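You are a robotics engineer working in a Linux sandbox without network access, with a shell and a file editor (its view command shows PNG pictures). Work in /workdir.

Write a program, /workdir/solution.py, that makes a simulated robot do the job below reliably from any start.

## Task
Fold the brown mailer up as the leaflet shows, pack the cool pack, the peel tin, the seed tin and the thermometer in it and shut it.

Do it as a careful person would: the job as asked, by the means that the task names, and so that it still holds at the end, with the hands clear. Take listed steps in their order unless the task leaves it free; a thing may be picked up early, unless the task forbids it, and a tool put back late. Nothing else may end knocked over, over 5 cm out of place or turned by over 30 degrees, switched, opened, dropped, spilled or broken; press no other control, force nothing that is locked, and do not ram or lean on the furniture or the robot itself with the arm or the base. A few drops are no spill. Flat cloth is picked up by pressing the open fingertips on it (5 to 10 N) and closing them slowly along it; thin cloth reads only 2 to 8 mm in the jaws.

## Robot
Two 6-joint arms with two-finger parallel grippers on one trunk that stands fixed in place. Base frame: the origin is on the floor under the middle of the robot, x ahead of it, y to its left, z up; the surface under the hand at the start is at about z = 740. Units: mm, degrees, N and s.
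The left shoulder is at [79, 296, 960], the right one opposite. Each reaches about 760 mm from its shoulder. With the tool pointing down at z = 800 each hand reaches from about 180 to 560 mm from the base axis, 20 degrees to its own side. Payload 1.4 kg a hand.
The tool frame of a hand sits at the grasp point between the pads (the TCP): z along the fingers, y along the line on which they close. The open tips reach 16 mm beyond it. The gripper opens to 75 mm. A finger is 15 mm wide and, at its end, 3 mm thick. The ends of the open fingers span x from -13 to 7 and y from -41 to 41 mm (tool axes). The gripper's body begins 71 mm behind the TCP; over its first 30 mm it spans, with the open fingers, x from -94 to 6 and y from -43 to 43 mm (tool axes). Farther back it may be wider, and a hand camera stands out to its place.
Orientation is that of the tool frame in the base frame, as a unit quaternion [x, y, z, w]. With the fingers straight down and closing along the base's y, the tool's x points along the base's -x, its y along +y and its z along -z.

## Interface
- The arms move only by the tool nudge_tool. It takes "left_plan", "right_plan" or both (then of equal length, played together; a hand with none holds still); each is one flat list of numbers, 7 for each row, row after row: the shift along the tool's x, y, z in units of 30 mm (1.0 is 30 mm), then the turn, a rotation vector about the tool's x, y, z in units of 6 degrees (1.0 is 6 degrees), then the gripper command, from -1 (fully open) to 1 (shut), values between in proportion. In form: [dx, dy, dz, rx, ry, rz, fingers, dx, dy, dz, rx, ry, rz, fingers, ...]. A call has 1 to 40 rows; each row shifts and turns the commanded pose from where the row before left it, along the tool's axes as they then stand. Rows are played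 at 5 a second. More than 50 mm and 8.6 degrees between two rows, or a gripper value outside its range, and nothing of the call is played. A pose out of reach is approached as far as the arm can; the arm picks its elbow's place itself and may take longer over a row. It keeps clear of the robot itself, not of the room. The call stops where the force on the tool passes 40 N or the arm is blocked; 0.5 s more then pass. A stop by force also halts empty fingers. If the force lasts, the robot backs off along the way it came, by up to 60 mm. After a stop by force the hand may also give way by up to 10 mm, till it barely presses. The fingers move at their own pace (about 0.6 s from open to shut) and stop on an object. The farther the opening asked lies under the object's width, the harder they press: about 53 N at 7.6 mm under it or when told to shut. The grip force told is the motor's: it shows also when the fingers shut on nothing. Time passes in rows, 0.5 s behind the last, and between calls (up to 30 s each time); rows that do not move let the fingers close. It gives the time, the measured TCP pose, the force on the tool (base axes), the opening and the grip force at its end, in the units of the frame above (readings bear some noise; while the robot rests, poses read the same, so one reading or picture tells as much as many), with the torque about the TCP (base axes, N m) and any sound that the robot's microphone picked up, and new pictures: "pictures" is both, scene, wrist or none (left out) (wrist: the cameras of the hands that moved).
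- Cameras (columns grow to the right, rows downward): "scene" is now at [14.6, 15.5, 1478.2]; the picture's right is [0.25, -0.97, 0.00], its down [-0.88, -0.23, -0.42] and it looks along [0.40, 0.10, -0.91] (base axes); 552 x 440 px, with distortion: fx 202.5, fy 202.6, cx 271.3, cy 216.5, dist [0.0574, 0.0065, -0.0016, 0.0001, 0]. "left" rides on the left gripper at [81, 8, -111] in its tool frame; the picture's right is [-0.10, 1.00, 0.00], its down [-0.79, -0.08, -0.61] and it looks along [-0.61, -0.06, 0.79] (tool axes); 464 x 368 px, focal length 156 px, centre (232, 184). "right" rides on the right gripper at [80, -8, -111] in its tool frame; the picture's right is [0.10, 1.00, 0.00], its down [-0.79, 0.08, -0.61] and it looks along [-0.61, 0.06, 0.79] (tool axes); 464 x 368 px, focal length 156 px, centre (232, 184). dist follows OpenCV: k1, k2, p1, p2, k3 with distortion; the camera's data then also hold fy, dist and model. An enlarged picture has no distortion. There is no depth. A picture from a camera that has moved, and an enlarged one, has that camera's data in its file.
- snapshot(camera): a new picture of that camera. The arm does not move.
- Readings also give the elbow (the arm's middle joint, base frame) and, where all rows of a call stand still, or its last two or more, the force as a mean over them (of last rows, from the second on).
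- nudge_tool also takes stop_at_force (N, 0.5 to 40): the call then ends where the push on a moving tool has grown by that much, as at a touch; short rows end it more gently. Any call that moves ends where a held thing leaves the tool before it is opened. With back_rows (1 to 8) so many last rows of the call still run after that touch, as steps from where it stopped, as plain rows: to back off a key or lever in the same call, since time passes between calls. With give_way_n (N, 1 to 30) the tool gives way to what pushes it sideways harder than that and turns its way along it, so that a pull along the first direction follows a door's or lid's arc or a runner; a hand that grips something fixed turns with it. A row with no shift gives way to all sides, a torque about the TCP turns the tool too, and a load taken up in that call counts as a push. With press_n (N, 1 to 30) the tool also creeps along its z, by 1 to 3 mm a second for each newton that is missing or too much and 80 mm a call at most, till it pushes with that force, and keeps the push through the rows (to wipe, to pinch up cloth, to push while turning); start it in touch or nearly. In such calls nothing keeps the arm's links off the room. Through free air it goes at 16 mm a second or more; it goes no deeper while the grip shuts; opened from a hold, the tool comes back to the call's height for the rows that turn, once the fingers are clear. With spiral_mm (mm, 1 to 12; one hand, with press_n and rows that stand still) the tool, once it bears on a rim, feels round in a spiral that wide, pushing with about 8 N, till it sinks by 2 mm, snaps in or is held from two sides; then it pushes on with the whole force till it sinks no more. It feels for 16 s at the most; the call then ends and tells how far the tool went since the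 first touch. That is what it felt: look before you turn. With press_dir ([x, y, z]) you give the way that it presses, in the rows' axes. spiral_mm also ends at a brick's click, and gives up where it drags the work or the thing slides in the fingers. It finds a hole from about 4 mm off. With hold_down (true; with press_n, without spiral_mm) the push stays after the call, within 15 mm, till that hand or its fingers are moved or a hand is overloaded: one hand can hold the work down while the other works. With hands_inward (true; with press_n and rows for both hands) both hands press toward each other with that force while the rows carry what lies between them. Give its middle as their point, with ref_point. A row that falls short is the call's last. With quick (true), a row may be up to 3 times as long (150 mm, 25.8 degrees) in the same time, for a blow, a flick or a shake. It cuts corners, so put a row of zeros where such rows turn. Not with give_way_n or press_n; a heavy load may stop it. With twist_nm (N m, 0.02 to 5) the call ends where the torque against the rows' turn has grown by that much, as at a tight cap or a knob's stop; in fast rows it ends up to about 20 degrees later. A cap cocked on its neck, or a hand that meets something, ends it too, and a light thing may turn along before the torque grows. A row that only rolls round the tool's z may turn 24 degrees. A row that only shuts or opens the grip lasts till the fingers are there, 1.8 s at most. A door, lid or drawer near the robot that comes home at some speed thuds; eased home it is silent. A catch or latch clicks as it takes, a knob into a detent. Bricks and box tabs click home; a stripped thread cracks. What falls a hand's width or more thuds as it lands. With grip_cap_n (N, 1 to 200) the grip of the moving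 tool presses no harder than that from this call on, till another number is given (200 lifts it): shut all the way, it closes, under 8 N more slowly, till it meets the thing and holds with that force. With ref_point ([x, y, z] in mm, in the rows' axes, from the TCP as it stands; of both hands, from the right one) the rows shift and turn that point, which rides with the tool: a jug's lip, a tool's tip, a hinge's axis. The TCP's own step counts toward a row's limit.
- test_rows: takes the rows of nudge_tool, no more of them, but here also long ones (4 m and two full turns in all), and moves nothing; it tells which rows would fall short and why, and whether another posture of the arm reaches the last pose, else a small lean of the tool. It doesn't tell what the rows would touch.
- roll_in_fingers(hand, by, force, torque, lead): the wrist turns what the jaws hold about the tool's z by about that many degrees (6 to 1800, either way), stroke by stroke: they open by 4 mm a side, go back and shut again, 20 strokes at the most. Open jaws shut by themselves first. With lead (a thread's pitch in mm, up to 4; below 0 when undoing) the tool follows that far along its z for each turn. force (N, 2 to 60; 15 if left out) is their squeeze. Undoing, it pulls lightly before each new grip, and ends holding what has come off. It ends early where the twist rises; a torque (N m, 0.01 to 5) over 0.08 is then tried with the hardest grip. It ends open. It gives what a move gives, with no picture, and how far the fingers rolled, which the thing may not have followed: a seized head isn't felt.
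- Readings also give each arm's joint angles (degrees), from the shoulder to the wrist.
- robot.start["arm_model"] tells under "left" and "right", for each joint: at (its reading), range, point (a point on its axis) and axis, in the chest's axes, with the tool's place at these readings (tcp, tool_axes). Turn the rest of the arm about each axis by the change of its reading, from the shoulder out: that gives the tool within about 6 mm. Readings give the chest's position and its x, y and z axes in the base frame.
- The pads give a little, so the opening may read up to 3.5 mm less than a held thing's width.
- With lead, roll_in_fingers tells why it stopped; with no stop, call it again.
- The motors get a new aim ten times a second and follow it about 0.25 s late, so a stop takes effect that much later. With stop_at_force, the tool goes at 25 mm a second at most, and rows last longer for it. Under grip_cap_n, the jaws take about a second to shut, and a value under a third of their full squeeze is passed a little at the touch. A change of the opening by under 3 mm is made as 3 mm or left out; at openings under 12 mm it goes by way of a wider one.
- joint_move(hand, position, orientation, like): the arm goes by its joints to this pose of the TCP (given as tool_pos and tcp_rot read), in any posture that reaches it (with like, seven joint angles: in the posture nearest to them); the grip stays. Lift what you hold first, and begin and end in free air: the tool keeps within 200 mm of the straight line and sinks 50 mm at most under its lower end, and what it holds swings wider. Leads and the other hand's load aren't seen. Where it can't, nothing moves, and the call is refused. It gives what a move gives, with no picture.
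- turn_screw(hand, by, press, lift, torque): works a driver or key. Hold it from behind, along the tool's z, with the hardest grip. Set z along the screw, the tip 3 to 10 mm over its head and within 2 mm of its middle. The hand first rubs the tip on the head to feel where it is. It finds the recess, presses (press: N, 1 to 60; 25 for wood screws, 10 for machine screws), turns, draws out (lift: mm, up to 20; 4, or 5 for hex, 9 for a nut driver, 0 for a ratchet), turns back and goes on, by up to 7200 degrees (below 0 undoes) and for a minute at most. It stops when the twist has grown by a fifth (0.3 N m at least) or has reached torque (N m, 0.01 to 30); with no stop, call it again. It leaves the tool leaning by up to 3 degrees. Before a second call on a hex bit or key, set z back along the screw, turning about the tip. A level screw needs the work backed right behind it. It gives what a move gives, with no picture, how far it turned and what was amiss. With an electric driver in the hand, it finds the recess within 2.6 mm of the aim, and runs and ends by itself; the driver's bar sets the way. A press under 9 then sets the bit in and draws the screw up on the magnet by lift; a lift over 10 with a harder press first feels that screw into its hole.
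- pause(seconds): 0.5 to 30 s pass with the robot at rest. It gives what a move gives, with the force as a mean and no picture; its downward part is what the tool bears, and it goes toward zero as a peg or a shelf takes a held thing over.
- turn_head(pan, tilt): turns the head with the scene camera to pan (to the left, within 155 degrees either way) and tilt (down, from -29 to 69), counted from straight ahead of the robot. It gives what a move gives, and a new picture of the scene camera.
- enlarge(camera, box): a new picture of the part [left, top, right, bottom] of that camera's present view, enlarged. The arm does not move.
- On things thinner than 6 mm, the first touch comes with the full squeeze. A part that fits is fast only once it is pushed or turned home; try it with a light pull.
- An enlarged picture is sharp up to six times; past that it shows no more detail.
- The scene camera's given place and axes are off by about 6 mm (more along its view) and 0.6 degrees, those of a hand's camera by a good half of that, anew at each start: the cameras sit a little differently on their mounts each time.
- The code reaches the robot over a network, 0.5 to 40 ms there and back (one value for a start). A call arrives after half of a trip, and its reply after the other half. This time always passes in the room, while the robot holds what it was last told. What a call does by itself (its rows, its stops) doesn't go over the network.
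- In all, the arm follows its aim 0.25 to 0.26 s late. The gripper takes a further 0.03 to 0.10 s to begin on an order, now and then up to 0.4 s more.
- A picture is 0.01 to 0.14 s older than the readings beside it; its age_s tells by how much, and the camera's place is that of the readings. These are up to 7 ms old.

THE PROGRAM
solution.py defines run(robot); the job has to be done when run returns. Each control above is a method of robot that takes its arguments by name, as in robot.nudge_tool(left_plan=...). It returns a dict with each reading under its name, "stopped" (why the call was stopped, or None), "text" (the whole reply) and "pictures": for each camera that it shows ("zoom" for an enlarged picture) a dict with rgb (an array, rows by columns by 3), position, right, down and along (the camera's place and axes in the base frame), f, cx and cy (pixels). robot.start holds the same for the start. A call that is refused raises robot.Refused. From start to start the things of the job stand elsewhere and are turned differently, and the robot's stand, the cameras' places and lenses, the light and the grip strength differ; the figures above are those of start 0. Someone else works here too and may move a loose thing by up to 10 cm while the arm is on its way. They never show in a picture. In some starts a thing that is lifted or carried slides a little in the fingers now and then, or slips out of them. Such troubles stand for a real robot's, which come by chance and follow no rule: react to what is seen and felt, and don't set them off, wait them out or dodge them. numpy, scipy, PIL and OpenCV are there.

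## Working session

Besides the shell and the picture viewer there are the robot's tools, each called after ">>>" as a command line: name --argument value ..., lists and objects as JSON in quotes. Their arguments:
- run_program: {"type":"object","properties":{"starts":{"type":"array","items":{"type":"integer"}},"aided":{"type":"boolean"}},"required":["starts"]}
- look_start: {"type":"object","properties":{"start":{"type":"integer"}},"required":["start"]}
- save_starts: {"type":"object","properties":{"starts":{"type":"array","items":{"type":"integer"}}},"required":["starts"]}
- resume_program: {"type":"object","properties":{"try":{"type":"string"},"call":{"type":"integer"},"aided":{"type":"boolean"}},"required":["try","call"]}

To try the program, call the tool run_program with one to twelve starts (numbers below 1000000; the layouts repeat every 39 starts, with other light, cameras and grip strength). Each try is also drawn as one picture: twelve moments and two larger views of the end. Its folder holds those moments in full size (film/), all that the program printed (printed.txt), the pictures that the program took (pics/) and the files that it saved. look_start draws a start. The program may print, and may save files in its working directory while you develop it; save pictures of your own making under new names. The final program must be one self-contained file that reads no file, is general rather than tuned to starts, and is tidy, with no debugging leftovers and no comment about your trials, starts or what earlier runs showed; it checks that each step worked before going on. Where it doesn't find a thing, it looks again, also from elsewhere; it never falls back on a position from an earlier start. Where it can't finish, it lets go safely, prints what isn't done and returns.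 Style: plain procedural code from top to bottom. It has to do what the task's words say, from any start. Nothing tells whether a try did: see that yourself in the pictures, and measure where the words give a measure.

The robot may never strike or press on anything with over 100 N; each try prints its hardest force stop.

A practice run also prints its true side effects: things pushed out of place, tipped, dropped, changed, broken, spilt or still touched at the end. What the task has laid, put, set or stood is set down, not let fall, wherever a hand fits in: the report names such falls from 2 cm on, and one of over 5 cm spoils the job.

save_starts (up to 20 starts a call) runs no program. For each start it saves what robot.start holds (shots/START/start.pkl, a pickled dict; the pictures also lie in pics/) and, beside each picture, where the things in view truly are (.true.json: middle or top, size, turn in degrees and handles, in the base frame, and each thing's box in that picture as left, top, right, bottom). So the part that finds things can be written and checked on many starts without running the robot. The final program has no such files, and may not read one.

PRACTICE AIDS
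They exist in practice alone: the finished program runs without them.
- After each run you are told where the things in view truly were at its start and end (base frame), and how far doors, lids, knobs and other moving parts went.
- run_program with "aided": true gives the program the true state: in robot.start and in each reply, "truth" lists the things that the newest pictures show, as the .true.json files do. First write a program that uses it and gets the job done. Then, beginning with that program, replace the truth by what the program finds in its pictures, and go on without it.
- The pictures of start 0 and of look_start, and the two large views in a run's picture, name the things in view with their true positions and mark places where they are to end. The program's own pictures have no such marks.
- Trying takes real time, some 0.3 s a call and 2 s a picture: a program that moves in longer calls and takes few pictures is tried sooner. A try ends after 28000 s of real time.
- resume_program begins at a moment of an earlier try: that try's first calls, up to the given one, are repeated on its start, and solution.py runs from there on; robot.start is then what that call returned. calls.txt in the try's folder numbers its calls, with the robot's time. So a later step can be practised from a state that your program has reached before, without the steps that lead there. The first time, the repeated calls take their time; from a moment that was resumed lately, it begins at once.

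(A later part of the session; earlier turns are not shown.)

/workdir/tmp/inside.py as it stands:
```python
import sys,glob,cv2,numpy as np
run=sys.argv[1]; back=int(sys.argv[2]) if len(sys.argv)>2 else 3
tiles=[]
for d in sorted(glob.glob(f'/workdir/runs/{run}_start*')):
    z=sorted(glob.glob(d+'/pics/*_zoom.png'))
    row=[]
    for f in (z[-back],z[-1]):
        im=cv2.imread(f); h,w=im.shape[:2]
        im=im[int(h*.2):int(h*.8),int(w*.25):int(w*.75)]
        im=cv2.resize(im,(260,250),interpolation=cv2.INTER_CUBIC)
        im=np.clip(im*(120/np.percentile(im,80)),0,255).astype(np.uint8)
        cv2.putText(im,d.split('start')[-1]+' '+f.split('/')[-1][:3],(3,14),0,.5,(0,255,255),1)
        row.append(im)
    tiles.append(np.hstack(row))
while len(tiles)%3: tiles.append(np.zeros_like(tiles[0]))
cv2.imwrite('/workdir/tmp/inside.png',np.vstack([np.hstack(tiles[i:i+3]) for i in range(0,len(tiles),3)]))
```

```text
truly, at the end (base frame, mm): brown mailer middle [414.0, -5.0, 741.0], turned -91.0 degrees; brown mailer right wall top middle [413.0, -95.0, 799.0], turned to 91.7 degrees (shut 90.0, open 0.0); brown mailer right front ear middle [381.0, -94.0, 770.0], turned to 89.5 degrees (shut 90.0, open 0.0); brown mailer left wall top middle [415.0, 86.0, 799.0], turned to 93.2 degrees (shut 90.0, open 0.0); brown mailer left front ear middle [383.0, 86.0, 770.0], turned to 89.5 degrees (shut 90.0, open 0.0); brown mailer right outer wall middle [413.0, -98.0, 771.0], turned to 89.5 degrees (shut 90.0, open 0.0); brown mailer left outer wall middle [415.0, 89.0, 771.0], turned to 89.5 degrees (shut 90.0, open 0.0); brown mailer right inner wall middle [413.0, -91.0, 771.0], turned to 87.5 degrees (shut 90.0, open 0.0); brown mailer right lid wing middle [413.0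, -85.0, 776.0], turned to 95.0 degrees (shut 90.0, open 0.0); brown mailer left inner wall middle [415.0, 82.0, 771.0], turned to 86.1 degrees (shut 90.0, open 0.0); brown mailer left lid wing middle [415.0, 76.0, 776.0], turned to 93.4 degrees (shut 90.0, open 0.0); brown mailer front wall middle [357.0, -4.0, 770.0], turned to 89.1 degrees (shut 90.0, open 0.0); brown mailer tuck flap middle [360.0, -4.0, 769.0], turned to 88.5 degrees (shut 90.0, open 0.0); brown mailer lid middle [414.0, -5.0, 797.0], turned to 91.1 degrees (shut 90.0, open 0.0); brown mailer back wall middle [470.0, -5.0, 771.0], turned to 91.3 degrees (shut 90.0, open 0.0)
truly, parts that move: brown mailer left inner wall turns from 90 (shut) to 0 (open) degrees: 0 at the start, 0 to 110.8 on the way, 86.1 at the end; brown mailer right front ear turns from 90 (shut) to 0 (open) degrees: -0 at the start, -28.1 to 144.8 on the way, 89.5 at the end; brown mailer left wall top turns from 90 (shut) to 0 (open) degrees: 0 at the start, -0.6 to 99.4 on the way, 93.2 at the end; brown mailer front wall turns from 90 (shut) to 0 (open) degrees: 0 at the start, 0 to 147 on the way, 89.1 at the end; brown mailer left front ear turns from 90 (shut) to 0 (open) degrees: -0 at the start, -28.1 to 146.9 on the way, 89.5 at the end; brown mailer left outer wall turns from 90 (shut) to 0 (open) degrees: -0 at the start, -0.7 to 90.5 on the way, 89.5 at the end; brown mailer right outer wall turns from 90 (shut) to 0 (open) degrees: -0 at the start, -0.2 to 90.5 on the way, 89.5 at the end; brown mailer right wall top turns from 90 (shut) to 0 (open) degrees: 0 at the start, -0.7 to 93.9 on the way, 91.7 at the end
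The mailer is folded, packed and shut.

start 306: the program ran to its end; ended at 1025 s after 556 calls; force stops 0; side effects: none; picture: runs/137_start306/film.png
truly, at the start (base frame, mm): brown mailer middle [364.0, 3.0, 741.0], turned -61.0 degrees; cool pack middle [349.0, 340.0, 749.0], turned 132.0 degrees; brown mailer inside top [368.0, 5.0, 743.0], turned -61.0 degrees; peel tin middle [480.0, 272.0, 749.0], turned 42.0 degrees; seed tin middle [432.0, -391.0, 749.0], turned -26.0 degrees; thermometer middle [279.0, -261.0, 748.0], turned -115.0 degrees; brown mailer right front ear middle [346.0, -138.0, 741.0], turned to -0.0 degrees (shut 90.0, open 0.0); brown mailer front wall middle [290.0, -38.0, 741.0], turned to 0.0 degrees (shut 90.0, open 0.0); brown mailer right outer wall middle [424.0, -104.0, 741.0], turned to -0.0 degrees (shut 90.0, open 0.0); brown mailer right wall top middle [439.0, -132.0, 741.0], turned to 0.0 degrees (shut 90.0, open 0.0); brown mailer left front ear middle [235.0, 62.0, 741.0], turned to -0.0 degrees (shut 90.0, open 0.0); brown mailer left outer wall middle [305.0, 110.0, 741.0], turned to -0.0 degrees (shut 90.0, open 0.0); brown mailer left wall top middle [289.0, 138.0, 741.0], turned to 0.0 degrees (shut 90.0, open 0.0); brown mailer right inner wall middle [455.0, -160.0, 741.0], turned to 0.0 degrees (shut 90.0, open 0.0); brown mailer left inner wall middle [273.0, 166.0, 741.0], turned to 0.0 degrees (shut 90.0, open 0.0); brown mailer left back ear middle [382.0, 144.0, 741.0], turned to 0.0 degrees (shut 90.0, open 0.0)
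truly, at the end (base frame, mm): brown mailer middle [398.0, 10.0, 741.0], turned -90.0 degrees; brown mailer left wall top middle [399.0, 101.0, 799.0], turned to 92.7 degrees (shut 90.0, open 0.0); brown mailer left front ear middle [367.0, 101.0, 770.0], turned to 89.5 degrees (shut 90.0, open 0.0); brown mailer left outer wall middle [399.0, 104.0, 771.0], turned to 89.5 degrees (shut 90.0, open 0.0); brown mailer left inner wall middle [399.0, 97.0, 771.0], turned to 86.6 degrees (shut 90.0, open 0.0); brown mailer left lid wing middle [399.0, 90.0, 776.0], turned to 95.1 degrees (shut 90.0, open 0.0); brown mailer right wall top middle [397.0, -80.0, 799.0], turned to 91.9 degrees (shut 90.0, open 0.0); brown mailer right front ear middle [365.0, -80.0, 770.0], turned to 89.5 degrees (shut 90.0, open 0.0); brown mailer right outer wall middle [397.0, -83.0, 771.0], turned to 89.5 degrees (shut 90.0, open 0.0); brown mailer right inner wall middle [398.0, -76.0, 771.0], turned to 87.3 degrees (shut 90.0, open 0.0); brown mailer right lid wing middle [398.0, -70.0, 776.0], turned to 95.7 degrees (shut 90.0, open 0.0); brown mailer front wall middle [341.0, 11.0, 770.0], turned to 89.1 degrees (shut 90.0, open 0.0); brown mailer tuck flap middle [344.0, 11.0, 769.0], turned to 88.5 degrees (shut 90.0, open 0.0); brown mailer lid middle [398.0, 10.0, 797.0], turned to 91.1 degrees (shut 90.0, open 0.0); brown mailer back wall middle [454.0, 10.0, 771.0], turned to 91.3 degrees (shut 90.0, open 0.0)
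truly, parts that move: brown mailer right front ear turns from 90 (shut) to 0 (open) degrees: -0 at the start, -32.3 to 145.7 on the way, 89.5 at the end; brown mailer front wall turns from 90 (shut) to 0 (open) degrees: 0 at the start, 0 to 147.9 on the way, 89.1 at the end; brown mailer right outer wall turns from 90 (shut) to 0 (open) degrees: -0 at the start, -0.2 to 90.4 on the way, 89.5 at the end; brown mailer right wall top turns from 90 (shut) to 0 (open) degrees: 0 at the start, -0.6 to 93.9 on the way, 91.9 at the end; brown mailer left front ear turns from 90 (shut) to 0 (open) degrees: -0 at the start, -32.3 to 148.4 on the way, 89.5 at the end; brown mailer left outer wall turns from 90 (shut) to 0 (open) degrees: -0 at the start, -0.2 to 90.4 on the way, 89.5 at the end; brown mailer left wall top turns from 90 (shut) to 0 (open) degrees: 0 at the start, -1.3 to 99.3 on the way, 92.7 at the end; brown mailer right inner wall turns from 90 (shut) to 0 (open) degrees: 0 at the start, 0 to 111.4 on the way, 87.3 at the end
The mailer is folded, packed and shut.

start 307: the program ran to its end; ended at 1048 s after 586 calls; force stops 0; side effects: none; picture: runs/137_start307/film.png
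truly, at the start (base frame, mm): brown mailer middle [318.0, -15.0, 741.0], turned -111.0 degrees; cool pack middle [283.0, 240.0, 749.0], turned -22.0 degrees; brown mailer inside top [322.0, -17.0, 743.0], turned -111.0 degrees; peel tin middle [424.0, 304.0, 749.0], turned -179.0 degrees; seed tin middle [316.0, -283.0, 749.0], turned -93.0 degrees; thermometer middle [381.0, -286.0, 748.0], turned -93.0 degrees; brown mailer right outer wall middle [275.0, -130.0, 741.0], turned to -0.0 degrees (shut 90.0, open 0.0); brown mailer right back ear middle [357.0, -152.0, 741.0], turned to 0.0 degrees (shut 90.0, open 0.0); brown mailer right wall top middle [264.0, -160.0, 741.0], turned to 0.0 degrees (shut 90.0, open 0.0); brown mailer right inner wall middle [253.0, -190.0, 741.0], turned to 0.0 degrees (shut 90.0, open 0.0); brown mailer back wall middle [398.0, -45.0, 741.0], turned to -0.0 degrees (shut 90.0, open 0.0); brown mailer right front ear middle [199.0, -93.0, 741.0], turned to -0.0 degrees (shut 90.0, open 0.0); brown mailer right lid wing middle [441.0, -172.0, 741.0], turned to 0.0 degrees (shut 90.0, open 0.0); brown mailer front wall middle [238.0, 15.0, 741.0], turned to 0.0 degrees (shut 90.0, open 0.0); brown mailer left front ear middle [280.0, 122.0, 741.0], turned to -0.0 degrees (shut 90.0, open 0.0); brown mailer lid middle [477.0, -75.0, 741.0], turned to -0.0 degrees (shut 90.0, open 0.0)
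truly, at the end (base frame, mm): brown mailer middle [408.0, 0.0, 741.0], turned -91.0 degrees; brown mailer right wall top middle [407.0, -90.0, 799.0], turned to 91.6 degrees (shut 90.0, open 0.0); brown mailer right front ear middle [375.0, -90.0, 770.0], turned to 89.5 degrees (shut 90.0, open 0.0); brown mailer left wall top middle [410.0, 90.0, 799.0], turned to 92.7 degrees (shut 90.0, open 0.0); brown mailer left front ear middle [378.0, 91.0, 770.0], turned to 89.5 degrees (shut 90.0, open 0.0); brown mailer right outer wall middle [407.0, -94.0, 771.0], turned to 89.5 degrees (shut 90.0, open 0.0); brown mailer left outer wall middle [410.0, 94.0, 771.0], turned to 89.5 degrees (shut 90.0, open 0.0); brown mailer right inner wall middle [407.0, -86.0, 771.0], turned to 87.7 degrees (shut 90.0, open 0.0); brown mailer right lid wing middle [407.0, -80.0, 776.0], turned to 94.8 degrees (shut 90.0, open 0.0); brown mailer left inner wall middle [410.0, 86.0, 771.0], turned to 86.6 degrees (shut 90.0, open 0.0); brown mailer left lid wing middle [410.0, 81.0, 776.0], turned to 93.7 degrees (shut 90.0, open 0.0); brown mailer front wall middle [351.0, 1.0, 770.0], turned to 89.1 degrees (shut 90.0, open 0.0); brown mailer tuck flap middle [354.0, 1.0, 769.0], turned to 88.5 degrees (shut 90.0, open 0.0); brown mailer lid middle [409.0, 0.0, 797.0], turned to 91.1 degrees (shut 90.0, open 0.0); brown mailer back wall middle [464.0, -1.0, 771.0], turned to 91.3 degrees (shut 90.0, open 0.0)
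truly, parts that move: brown mailer right outer wall turns from 90 (shut) to 0 (open) degrees: -0 at the start, -0.2 to 90.4 on the way, 89.5 at the end; brown mailer right back ear turns from 90 (shut) to 0 (open) degrees: 0 at the start, -58.6 to 142.9 on the way, 89.5 at the end; brown mailer right wall top turns from 90 (shut) to 0 (open) degrees: 0 at the start, -0.4 to 97.1 on the way, 91.6 at the end; brown mailer right inner wall turns from 90 (shut) to 0 (open) degrees: 0 at the start, -0.1 to 110.5 on the way, 87.7 at the end; brown mailer back wall turns from 90 (shut) to 0 (open) degrees: -0 at the start, -0.1 to 156.5 on the way, 91.3 at the end; brown mailer right front ear turns from 90 (shut) to 0 (open) degrees: -0 at the start, -33.8 to 145.7 on the way, 89.5 at the end; brown mailer right lid wing turns from 90 (shut) to 0 (open) degrees: 0 at the start, 0 to 160.5 on the way, 94.8 at the end; brown mailer front wall turns from 90 (shut) to 0 (open) degrees: 0 at the start, -0.3 to 148.5 on the way, 89.1 at the end
The mailer is folded, packed and shut.

start 308: the program ran to its end; ended at 1033 s after 572 calls; force stops 1, the hardest at 40 N; side effects: none; picture: runs/137_start308/film.png
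truly, at the start (base frame, mm): brown mailer middle [347.0, -10.0, 741.0], turned -124.0 degrees; cool pack middle [319.0, 382.0, 749.0], turned 167.0 degrees; brown mailer inside top [350.0, -12.0, 743.0], turned -124.0 degrees; peel tin middle [420.0, 293.0, 749.0], turned 29.0 degrees; seed tin middle [322.0, -259.0, 749.0], turned 170.0 degrees; thermometer middle [453.0, -303.0, 748.0], turned -173.0 degrees; brown mailer left front ear middle [341.0, 132.0, 741.0], turned to -0.0 degrees (shut 90.0, open 0.0); brown mailer right outer wall middle [278.0, -112.0, 741.0], turned to -0.0 degrees (shut 90.0, open 0.0); brown mailer right back ear middle [352.0, -152.0, 741.0], turned to 0.0 degrees (shut 90.0, open 0.0); brown mailer right wall top middle [260.0, -138.0, 741.0], turned to 0.0 degrees (shut 90.0, open 0.0); brown mailer front wall middle [276.0, 38.0, 741.0], turned to 0.0 degrees (shut 90.0, open 0.0); brown mailer back wall middle [417.0, -58.0, 741.0], turned to -0.0 degrees (shut 90.0, open 0.0); brown mailer right inner wall middle [242.0, -165.0, 741.0], turned to 0.0 degrees (shut 90.0, open 0.0); brown mailer left outer wall middle [415.0, 91.0, 741.0], turned to -0.0 degrees (shut 90.0, open 0.0); brown mailer right front ear middle [212.0, -58.0, 741.0], turned to -0.0 degrees (shut 90.0, open 0.0); brown mailer left wall top middle [433.0, 118.0, 741.0], turned to 0.0 degrees (shut 90.0, open 0.0)
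truly, at the end (base frame, mm): brown mailer middle [401.0, 5.0, 741.0], turned -88.0 degrees; brown mailer right wall top middle [404.0, -86.0, 800.0], turned to 90.4 degrees (shut 90.0, open 0.0); brown mailer left wall top middle [399.0, 95.0, 799.0], turned to 92.8 degrees (shut 90.0, open 0.0); brown mailer right front ear middle [372.0, -86.0, 770.0], turned to 89.5 degrees (shut 90.0, open 0.0); brown mailer left front ear middle [367.0, 94.0, 770.0], turned to 89.5 degrees (shut 90.0, open 0.0); brown mailer right outer wall middle [404.0, -89.0, 771.0], turned to 89.5 degrees (shut 90.0, open 0.0); brown mailer left outer wall middle [399.0, 98.0, 771.0], turned to 89.5 degrees (shut 90.0, open 0.0); brown mailer right inner wall middle [404.0, -82.0, 771.0], turned to 88.9 degrees (shut 90.0, open 0.0); brown mailer left inner wall middle [399.0, 91.0, 771.0], turned to 86.5 degrees (shut 90.0, open 0.0); brown mailer right lid wing middle [404.0, -75.0, 776.0], turned to 96.1 degrees (shut 90.0, open 0.0); brown mailer left lid wing middle [399.0, 85.0, 776.0], turned to 94.4 degrees (shut 90.0, open 0.0); brown mailer front wall middle [344.0, 3.0, 770.0], turned to 89.1 degrees (shut 90.0, open 0.0); brown mailer tuck flap middle [347.0, 3.0, 769.0], turned to 88.4 degrees (shut 90.0, open 0.0); brown mailer lid middle [401.0, 5.0, 797.0], turned to 91.1 degrees (shut 90.0, open 0.0); brown mailer back wall middle [457.0, 6.0, 771.0], turned to 91.3 degrees (shut 90.0, open 0.0)
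truly, parts that move: brown mailer left front ear turns from 90 (shut) to 0 (open) degrees: -0 at the start, -35.2 to 150.1 on the way, 89.5 at the end; brown mailer right outer wall turns from 90 (shut) to 0 (open) degrees: -0 at the start, -0.2 to 90.5 on the way, 89.5 at the end; brown mailer right back ear turns from 90 (shut) to 0 (open) degrees: 0 at the start, -55.6 to 144.3 on the way, 89.5 at the end; brown mailer right wall top turns from 90 (shut) to 0 (open) degrees: 0 at the start, -0.3 to 98.2 on the way, 90.4 at the end; brown mailer front wall turns from 90 (shut) to 0 (open) degrees: 0 at the start, 0 to 148.6 on the way, 89.1 at the end; brown mailer back wall turns from 90 (shut) to 0 (open) degrees: -0 at the start, -0.6 to 155.7 on the way, 91.3 at the end; brown mailer right inner wall turns from 90 (shut) to 0 (open) degrees: 0 at the start, 0 to 109.7 on the way, 88.9 at the end; brown mailer left outer wall turns from 90 (shut) to 0 (open) degrees: -0 at the start, -0.1 to 90.4 on the way, 89.5 at the end
The mailer is folded, packed and shut.

start 309: the program ran to its end; ended at 1106 s after 601 calls; force stops 0; side effects: none; picture: runs/137_start309/film.png
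truly, at the start (base frame, mm): brown mailer middle [339.0, 85.0, 741.0], turned 132.0 degrees; cool pack middle [418.0, 430.0, 749.0], turned -39.0 degrees; brown mailer inside top [336.0, 83.0, 743.0], turned 132.0 degrees; peel tin middle [375.0, 343.0, 749.0], turned -175.0 degrees; seed tin middle [435.0, -315.0, 749.0], turned 71.0 degrees; thermometer middle [432.0, -232.0, 748.0], turned -71.0 degrees; brown mailer right outer wall middle [257.0, 176.0, 741.0], turned to -0.0 degrees (shut 90.0, open 0.0); brown mailer left lid wing middle [282.0, -106.0, 741.0], turned to 0.0 degrees (shut 90.0, open 0.0); brown mailer right wall top middle [235.0, 200.0, 741.0], turned to 0.0 degrees (shut 90.0, open 0.0); brown mailer right front ear middle [325.0, 227.0, 741.0], turned to -0.0 degrees (shut 90.0, open 0.0); brown mailer lid middle [214.0, -28.0, 741.0], turned to -0.0 degrees (shut 90.0, open 0.0); brown mailer right inner wall middle [214.0, 224.0, 741.0], turned to 0.0 degrees (shut 90.0, open 0.0); brown mailer left back ear middle [354.0, -56.0, 741.0], turned to 0.0 degrees (shut 90.0, open 0.0); brown mailer right back ear middle [200.0, 114.0, 741.0], turned to 0.0 degrees (shut 90.0, open 0.0); brown mailer front wall middle [402.0, 143.0, 741.0], turned to 0.0 degrees (shut 90.0, open 0.0); brown mailer tuck flap middle [154.0, -82.0, 741.0], turned to -0.0 degrees (shut 90.0, open 0.0)
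truly, at the end (base frame, mm): brown mailer middle [419.0, 13.0, 741.0], turned -90.0 degrees; brown mailer left wall top middle [419.0, 103.0, 799.0], turned to 92.9 degrees (shut 90.0, open 0.0); brown mailer left front ear middle [387.0, 103.0, 770.0], turned to 89.5 degrees (shut 90.0, open 0.0); brown mailer right wall top middle [419.0, -77.0, 800.0], turned to 88.1 degrees (shut 90.0, open 0.0); brown mailer left outer wall middle [419.0, 106.0, 771.0], turned to 89.5 degrees (shut 90.0, open 0.0); brown mailer right front ear middle [387.0, -77.0, 770.0], turned to 89.5 degrees (shut 90.0, open 0.0); brown mailer left inner wall middle [419.0, 99.0, 771.0], turned to 86.4 degrees (shut 90.0, open 0.0); brown mailer left lid wing middle [419.0, 93.0, 776.0], turned to 95.9 degrees (shut 90.0, open 0.0); brown mailer right outer wall middle [419.0, -81.0, 771.0], turned to 89.5 degrees (shut 90.0, open 0.0); brown mailer right inner wall middle [419.0, -73.0, 771.0], turned to 91.2 degrees (shut 90.0, open 0.0); brown mailer right lid wing middle [419.0, -67.0, 776.0], turned to 96.1 degrees (shut 90.0, open 0.0); brown mailer front wall middle [362.0, 13.0, 770.0], turned to 89.1 degrees (shut 90.0, open 0.0); brown mailer tuck flap middle [365.0, 13.0, 769.0], turned to 88.4 degrees (shut 90.0, open 0.0); brown mailer lid middle [419.0, 13.0, 797.0], turned to 91.1 degrees (shut 90.0, open 0.0); brown mailer back wall middle [475.0, 13.0, 771.0], turned to 91.3 degrees (shut 90.0, open 0.0)
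truly, parts that move: brown mailer right outer wall turns from 90 (shut) to 0 (open) degrees: -0 at the start, -0.1 to 90.4 on the way, 89.5 at the end; brown mailer left lid wing turns from 90 (shut) to 0 (open) degrees: 0 at the start, -7.8 to 161.9 on the way, 95.9 at the end; brown mailer right wall top turns from 90 (shut) to 0 (open) degrees: 0 at the start, -0.3 to 98.5 on the way, 88.1 at the end; brown mailer right front ear turns from 90 (shut) to 0 (open) degrees: -0 at the start, -28.1 to 145.8 on the way, 89.5 at the end; brown mailer lid turns from 90 (shut) to 0 (open) degrees: -0 at the start, -55.9 to 91.1 on the way, 91.1 at the end; brown mailer right inner wall turns from 90 (shut) to 0 (open) degrees: 0 at the start, -0.1 to 111.9 on the way, 91.2 at the end; brown mailer left back ear turns from 90 (shut) to 0 (open) degrees: 0 at the start, -49.6 to 144.8 on the way, 89.5 at the end; brown mailer right back ear turns from 90 (shut) to 0 (open) degrees: 0 at the start, -49.6 to 145.4 on the way, 89.5 at the end
The mailer is folded, packed and shut.

start 310: the program ran to its end; ended at 1029 s after 553 calls; force stops 1, the hardest at 40 N; side effects: none; picture: runs/137_start310/film.png
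truly, at the start (base frame, mm): brown mailer middle [490.0, -124.0, 741.0], turned -17.0 degrees; cool pack middle [518.0, 209.0, 749.0], turned 56.0 degrees; brown mailer inside top [491.0, -120.0, 743.0], turned -17.0 degrees; peel tin middle [362.0, 112.0, 749.0], turned -84.0 degrees; seed tin middle [371.0, -349.0, 749.0], turned 1.0 degrees; thermometer middle [384.0, -435.0, 748.0], turned -104.0 degrees; brown mailer left inner wall middle [312.0, -69.0, 741.0], turned to -0.0 degrees (shut 90.0, open 0.0); brown mailer left wall top middle [342.0, -78.0, 741.0], turned to -0.0 degrees (shut 90.0, open 0.0); brown mailer left front ear middle [356.0, -170.0, 741.0], turned to -0.0 degrees (shut 90.0, open 0.0); brown mailer left back ear middle [405.0, -10.0, 741.0], turned to 0.0 degrees (shut 90.0, open 0.0); brown mailer left outer wall middle [373.0, -88.0, 741.0], turned to -0.0 degrees (shut 90.0, open 0.0); brown mailer front wall middle [465.0, -205.0, 741.0], turned to 0.0 degrees (shut 90.0, open 0.0); brown mailer left lid wing middle [442.0, 69.0, 741.0], turned to 0.0 degrees (shut 90.0, open 0.0); brown mailer back wall middle [515.0, -42.0, 741.0], turned to -0.0 degrees (shut 90.0, open 0.0); brown mailer lid middle [540.0, 38.0, 741.0], turned to -0.0 degrees (shut 90.0, open 0.0); brown mailer right front ear middle [575.0, -238.0, 741.0], turned to -0.0 degrees (shut 90.0, open 0.0)
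truly, at the end (base frame, mm): brown mailer middle [408.0, 18.0, 741.0], turned -91.0 degrees; brown mailer left wall top middle [409.0, 108.0, 799.0], turned to 92.8 degrees (shut 90.0, open 0.0); brown mailer left front ear middle [377.0, 108.0, 770.0], turned to 89.5 degrees (shut 90.0, open 0.0); brown mailer left outer wall middle [409.0, 111.0, 771.0], turned to 89.5 degrees (shut 90.0, open 0.0); brown mailer left inner wall middle [409.0, 104.0, 771.0], turned to 86.5 degrees (shut 90.0, open 0.0); brown mailer left lid wing middle [409.0, 98.0, 776.0], turned to 94.0 degrees (shut 90.0, open 0.0); brown mailer right wall top middle [407.0, -72.0, 800.0], turned to 89.7 degrees (shut 90.0, open 0.0); brown mailer right front ear middle [375.0, -72.0, 770.0], turned to 89.5 degrees (shut 90.0, open 0.0); brown mailer right outer wall middle [407.0, -76.0, 771.0], turned to 89.5 degrees (shut 90.0, open 0.0); brown mailer right inner wall middle [407.0, -68.0, 771.0], turned to 89.6 degrees (shut 90.0, open 0.0); brown mailer right lid wing middle [407.0, -62.0, 776.0], turned to 95.4 degrees (shut 90.0, open 0.0); brown mailer front wall middle [351.0, 19.0, 770.0], turned to 89.1 degrees (shut 90.0, open 0.0); brown mailer tuck flap middle [354.0, 19.0, 769.0], turned to 88.4 degrees (shut 90.0, open 0.0); brown mailer lid middle [408.0, 18.0, 797.0], turned to 91.1 degrees (shut 90.0, open 0.0); brown mailer back wall middle [464.0, 17.0, 771.0], turned to 91.3 degrees (shut 90.0, open 0.0)
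truly, parts that move: brown mailer left inner wall turns from 90 (shut) to 0 (open) degrees: -0 at the start, -0.1 to 110.6 on the way, 86.5 at the end; brown mailer left wall top turns from 90 (shut) to 0 (open) degrees: -0 at the start, -0.3 to 99.4 on the way, 92.8 at the end; brown mailer left front ear turns from 90 (shut) to 0 (open) degrees: -0 at the start, -38.7 to 148.3 on the way, 89.5 at the end; brown mailer left back ear turns from 90 (shut) to 0 (open) degrees: 0 at the start, -64.6 to 143.5 on the way, 89.5 at the end; brown mailer left outer wall turns from 90 (shut) to 0 (open) degrees: -0 at the start, -0.5 to 90.5 on the way, 89.5 at the end; brown mailer front wall turns from 90 (shut) to 0 (open) degrees: 0 at the start, 0 to 149.4 on the way, 89.1 at the end; brown mailer left lid wing turns from 90 (shut) to 0 (open) degrees: 0 at the start, 0 to 159.7 on the way, 94 at the end; brown mailer back wall turns from 90 (shut) to 0 (open) degrees: -0 at the start, -0.2 to 158.5 on the way, 91.3 at the end
The mailer is folded, packed and shut.

start 311: the program ran to its end; ended at 1026 s after 558 calls; force stops 0; side effects: none; picture: runs/137_start311/film.png
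truly, at the start (base frame, mm): brown mailer middle [507.0, -41.0, 741.0], turned 55.0 degrees; cool pack middle [339.0, 364.0, 749.0], turned -30.0 degrees; brown mailer inside top [504.0, -39.0, 743.0], turned 55.0 degrees; peel tin middle [334.0, 250.0, 749.0], turned 141.0 degrees; seed tin middle [286.0, -258.0, 749.0], turned 128.0 degrees; thermometer middle [398.0, -351.0, 748.0], turned 62.0 degrees; brown mailer left inner wall middle [399.0, -193.0, 741.0], turned to 0.0 degrees (shut 90.0, open 0.0); brown mailer left wall top middle [417.0, -168.0, 741.0], turned to 0.0 degrees (shut 90.0, open 0.0); brown mailer left outer wall middle [436.0, -141.0, 741.0], turned to -0.0 degrees (shut 90.0, open 0.0); brown mailer left back ear middle [372.0, -86.0, 741.0], turned to 0.0 degrees (shut 90.0, open 0.0); brown mailer tuck flap middle [303.0, 103.0, 741.0], turned to -0.0 degrees (shut 90.0, open 0.0); brown mailer lid middle [369.0, 57.0, 741.0], turned to -0.0 degrees (shut 90.0, open 0.0); brown mailer right lid wing middle [428.0, 142.0, 741.0], turned to 0.0 degrees (shut 90.0, open 0.0); brown mailer left front ear middle [509.0, -184.0, 741.0], turned to -0.0 degrees (shut 90.0, open 0.0); brown mailer left lid wing middle [308.0, -27.0, 741.0], turned to 0.0 degrees (shut 90.0, open 0.0); brown mailer back wall middle [437.0, 8.0, 741.0], turned to -0.0 degrees (shut 90.0, open 0.0)
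truly, at the end (base frame, mm): brown mailer middle [405.0, 18.0, 741.0], turned -90.0 degrees; brown mailer left wall top middle [405.0, 108.0, 799.0], turned to 92.7 degrees (shut 90.0, open 0.0); brown mailer left front ear middle [373.0, 108.0, 770.0], turned to 89.5 degrees (shut 90.0, open 0.0); brown mailer left outer wall middle [405.0, 111.0, 771.0], turned to 89.5 degrees (shut 90.0, open 0.0); brown mailer left inner wall middle [405.0, 104.0, 771.0], turned to 86.6 degrees (shut 90.0, open 0.0); brown mailer left lid wing middle [405.0, 99.0, 776.0], turned to 92.7 degrees (shut 90.0, open 0.0); brown mailer right wall top middle [406.0, -73.0, 799.0], turned to 91.8 degrees (shut 90.0, open 0.0); brown mailer right front ear middle [374.0, -73.0, 770.0], turned to 89.5 degrees (shut 90.0, open 0.0); brown mailer right outer wall middle [406.0, -76.0, 771.0], turned to 89.5 degrees (shut 90.0, open 0.0); brown mailer right inner wall middle [406.0, -69.0, 771.0], turned to 87.5 degrees (shut 90.0, open 0.0); brown mailer right lid wing middle [406.0, -62.0, 776.0], turned to 95.5 degrees (shut 90.0, open 0.0); brown mailer front wall middle [348.0, 17.0, 770.0], turned to 89.1 degrees (shut 90.0, open 0.0); brown mailer tuck flap middle [351.0, 17.0, 769.0], turned to 88.4 degrees (shut 90.0, open 0.0); brown mailer lid middle [406.0, 18.0, 797.0], turned to 91.1 degrees (shut 90.0, open 0.0); brown mailer back wall middle [461.0, 18.0, 771.0], turned to 91.3 degrees (shut 90.0, open 0.0)
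truly, parts that move: brown mailer left inner wall turns from 90 (shut) to 0 (open) degrees: 0 at the start, -0.1 to 110.3 on the way, 86.6 at the end; brown mailer left wall top turns from 90 (shut) to 0 (open) degrees: 0 at the start, -0.5 to 99.4 on the way, 92.7 at the end; brown mailer left outer wall turns from 90 (shut) to 0 (open) degrees: -0 at the start, -0.2 to 90.5 on the way, 89.5 at the end; brown mailer left back ear turns from 90 (shut) to 0 (open) degrees: 0 at the start, -56 to 144.1 on the way, 89.5 at the end; brown mailer tuck flap turns from 90 (shut) to 0 (open) degrees: -0 at the start, -0 to 130.4 on the way, 88.4 at the end; brown mailer lid turns from 90 (shut) to 0 (open) degrees: -0 at the start, -58.3 to 91.1 on the way, 91.1 at the end; brown mailer right lid wing turns from 90 (shut) to 0 (open) degrees: 0 at the start, -7.4 to 161.2 on the way, 95.5 at the end; brown mailer left front ear turns from 90 (shut) to 0 (open) degrees: -0 at the start, -30.2 to 147.9 on the way, 89.5 at the end
The mailer is folded, packed and shut.
```

```bash
cd /workdir && cmp solution.py tmp/final_4.py && echo same && wc solution.py && python3 tmp/inside.py 137 5; ls -la tmp/inside.png; grep -n -i -E "open\(|truth|pickle|imwrite|\.save\(" solution.py | head
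```

```text
same
 1672 11122 77520 solution.py
-rw-r--r-- 1 agent agent 2469098 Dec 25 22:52 tmp/inside.png
```

View /workdir/tmp/inside.png

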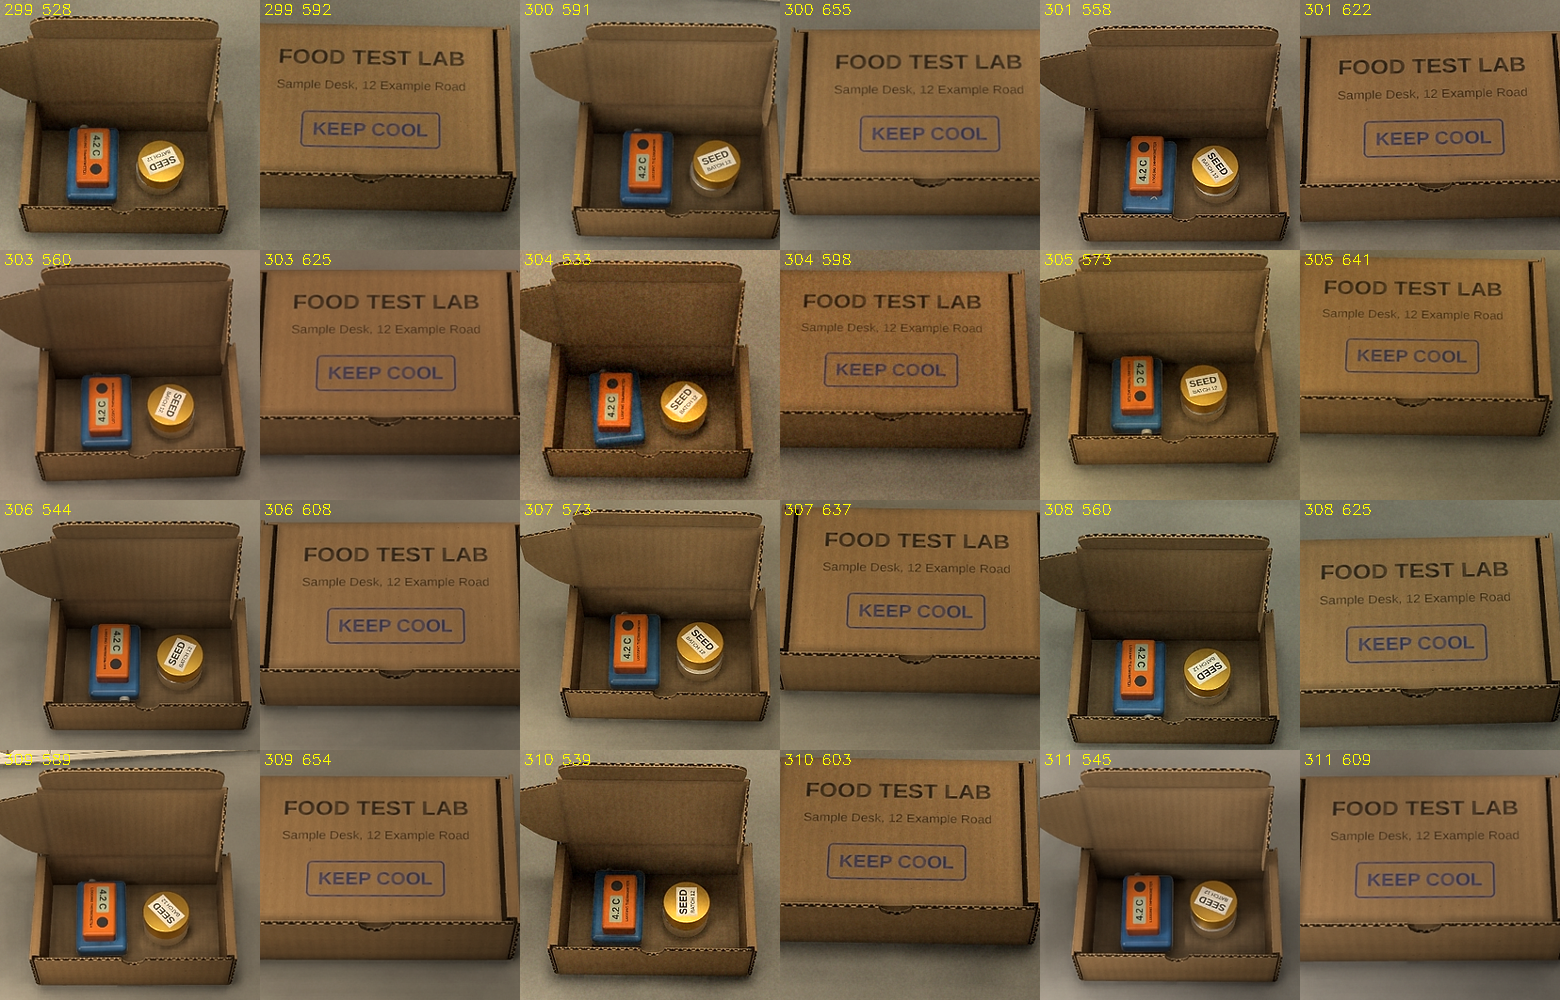

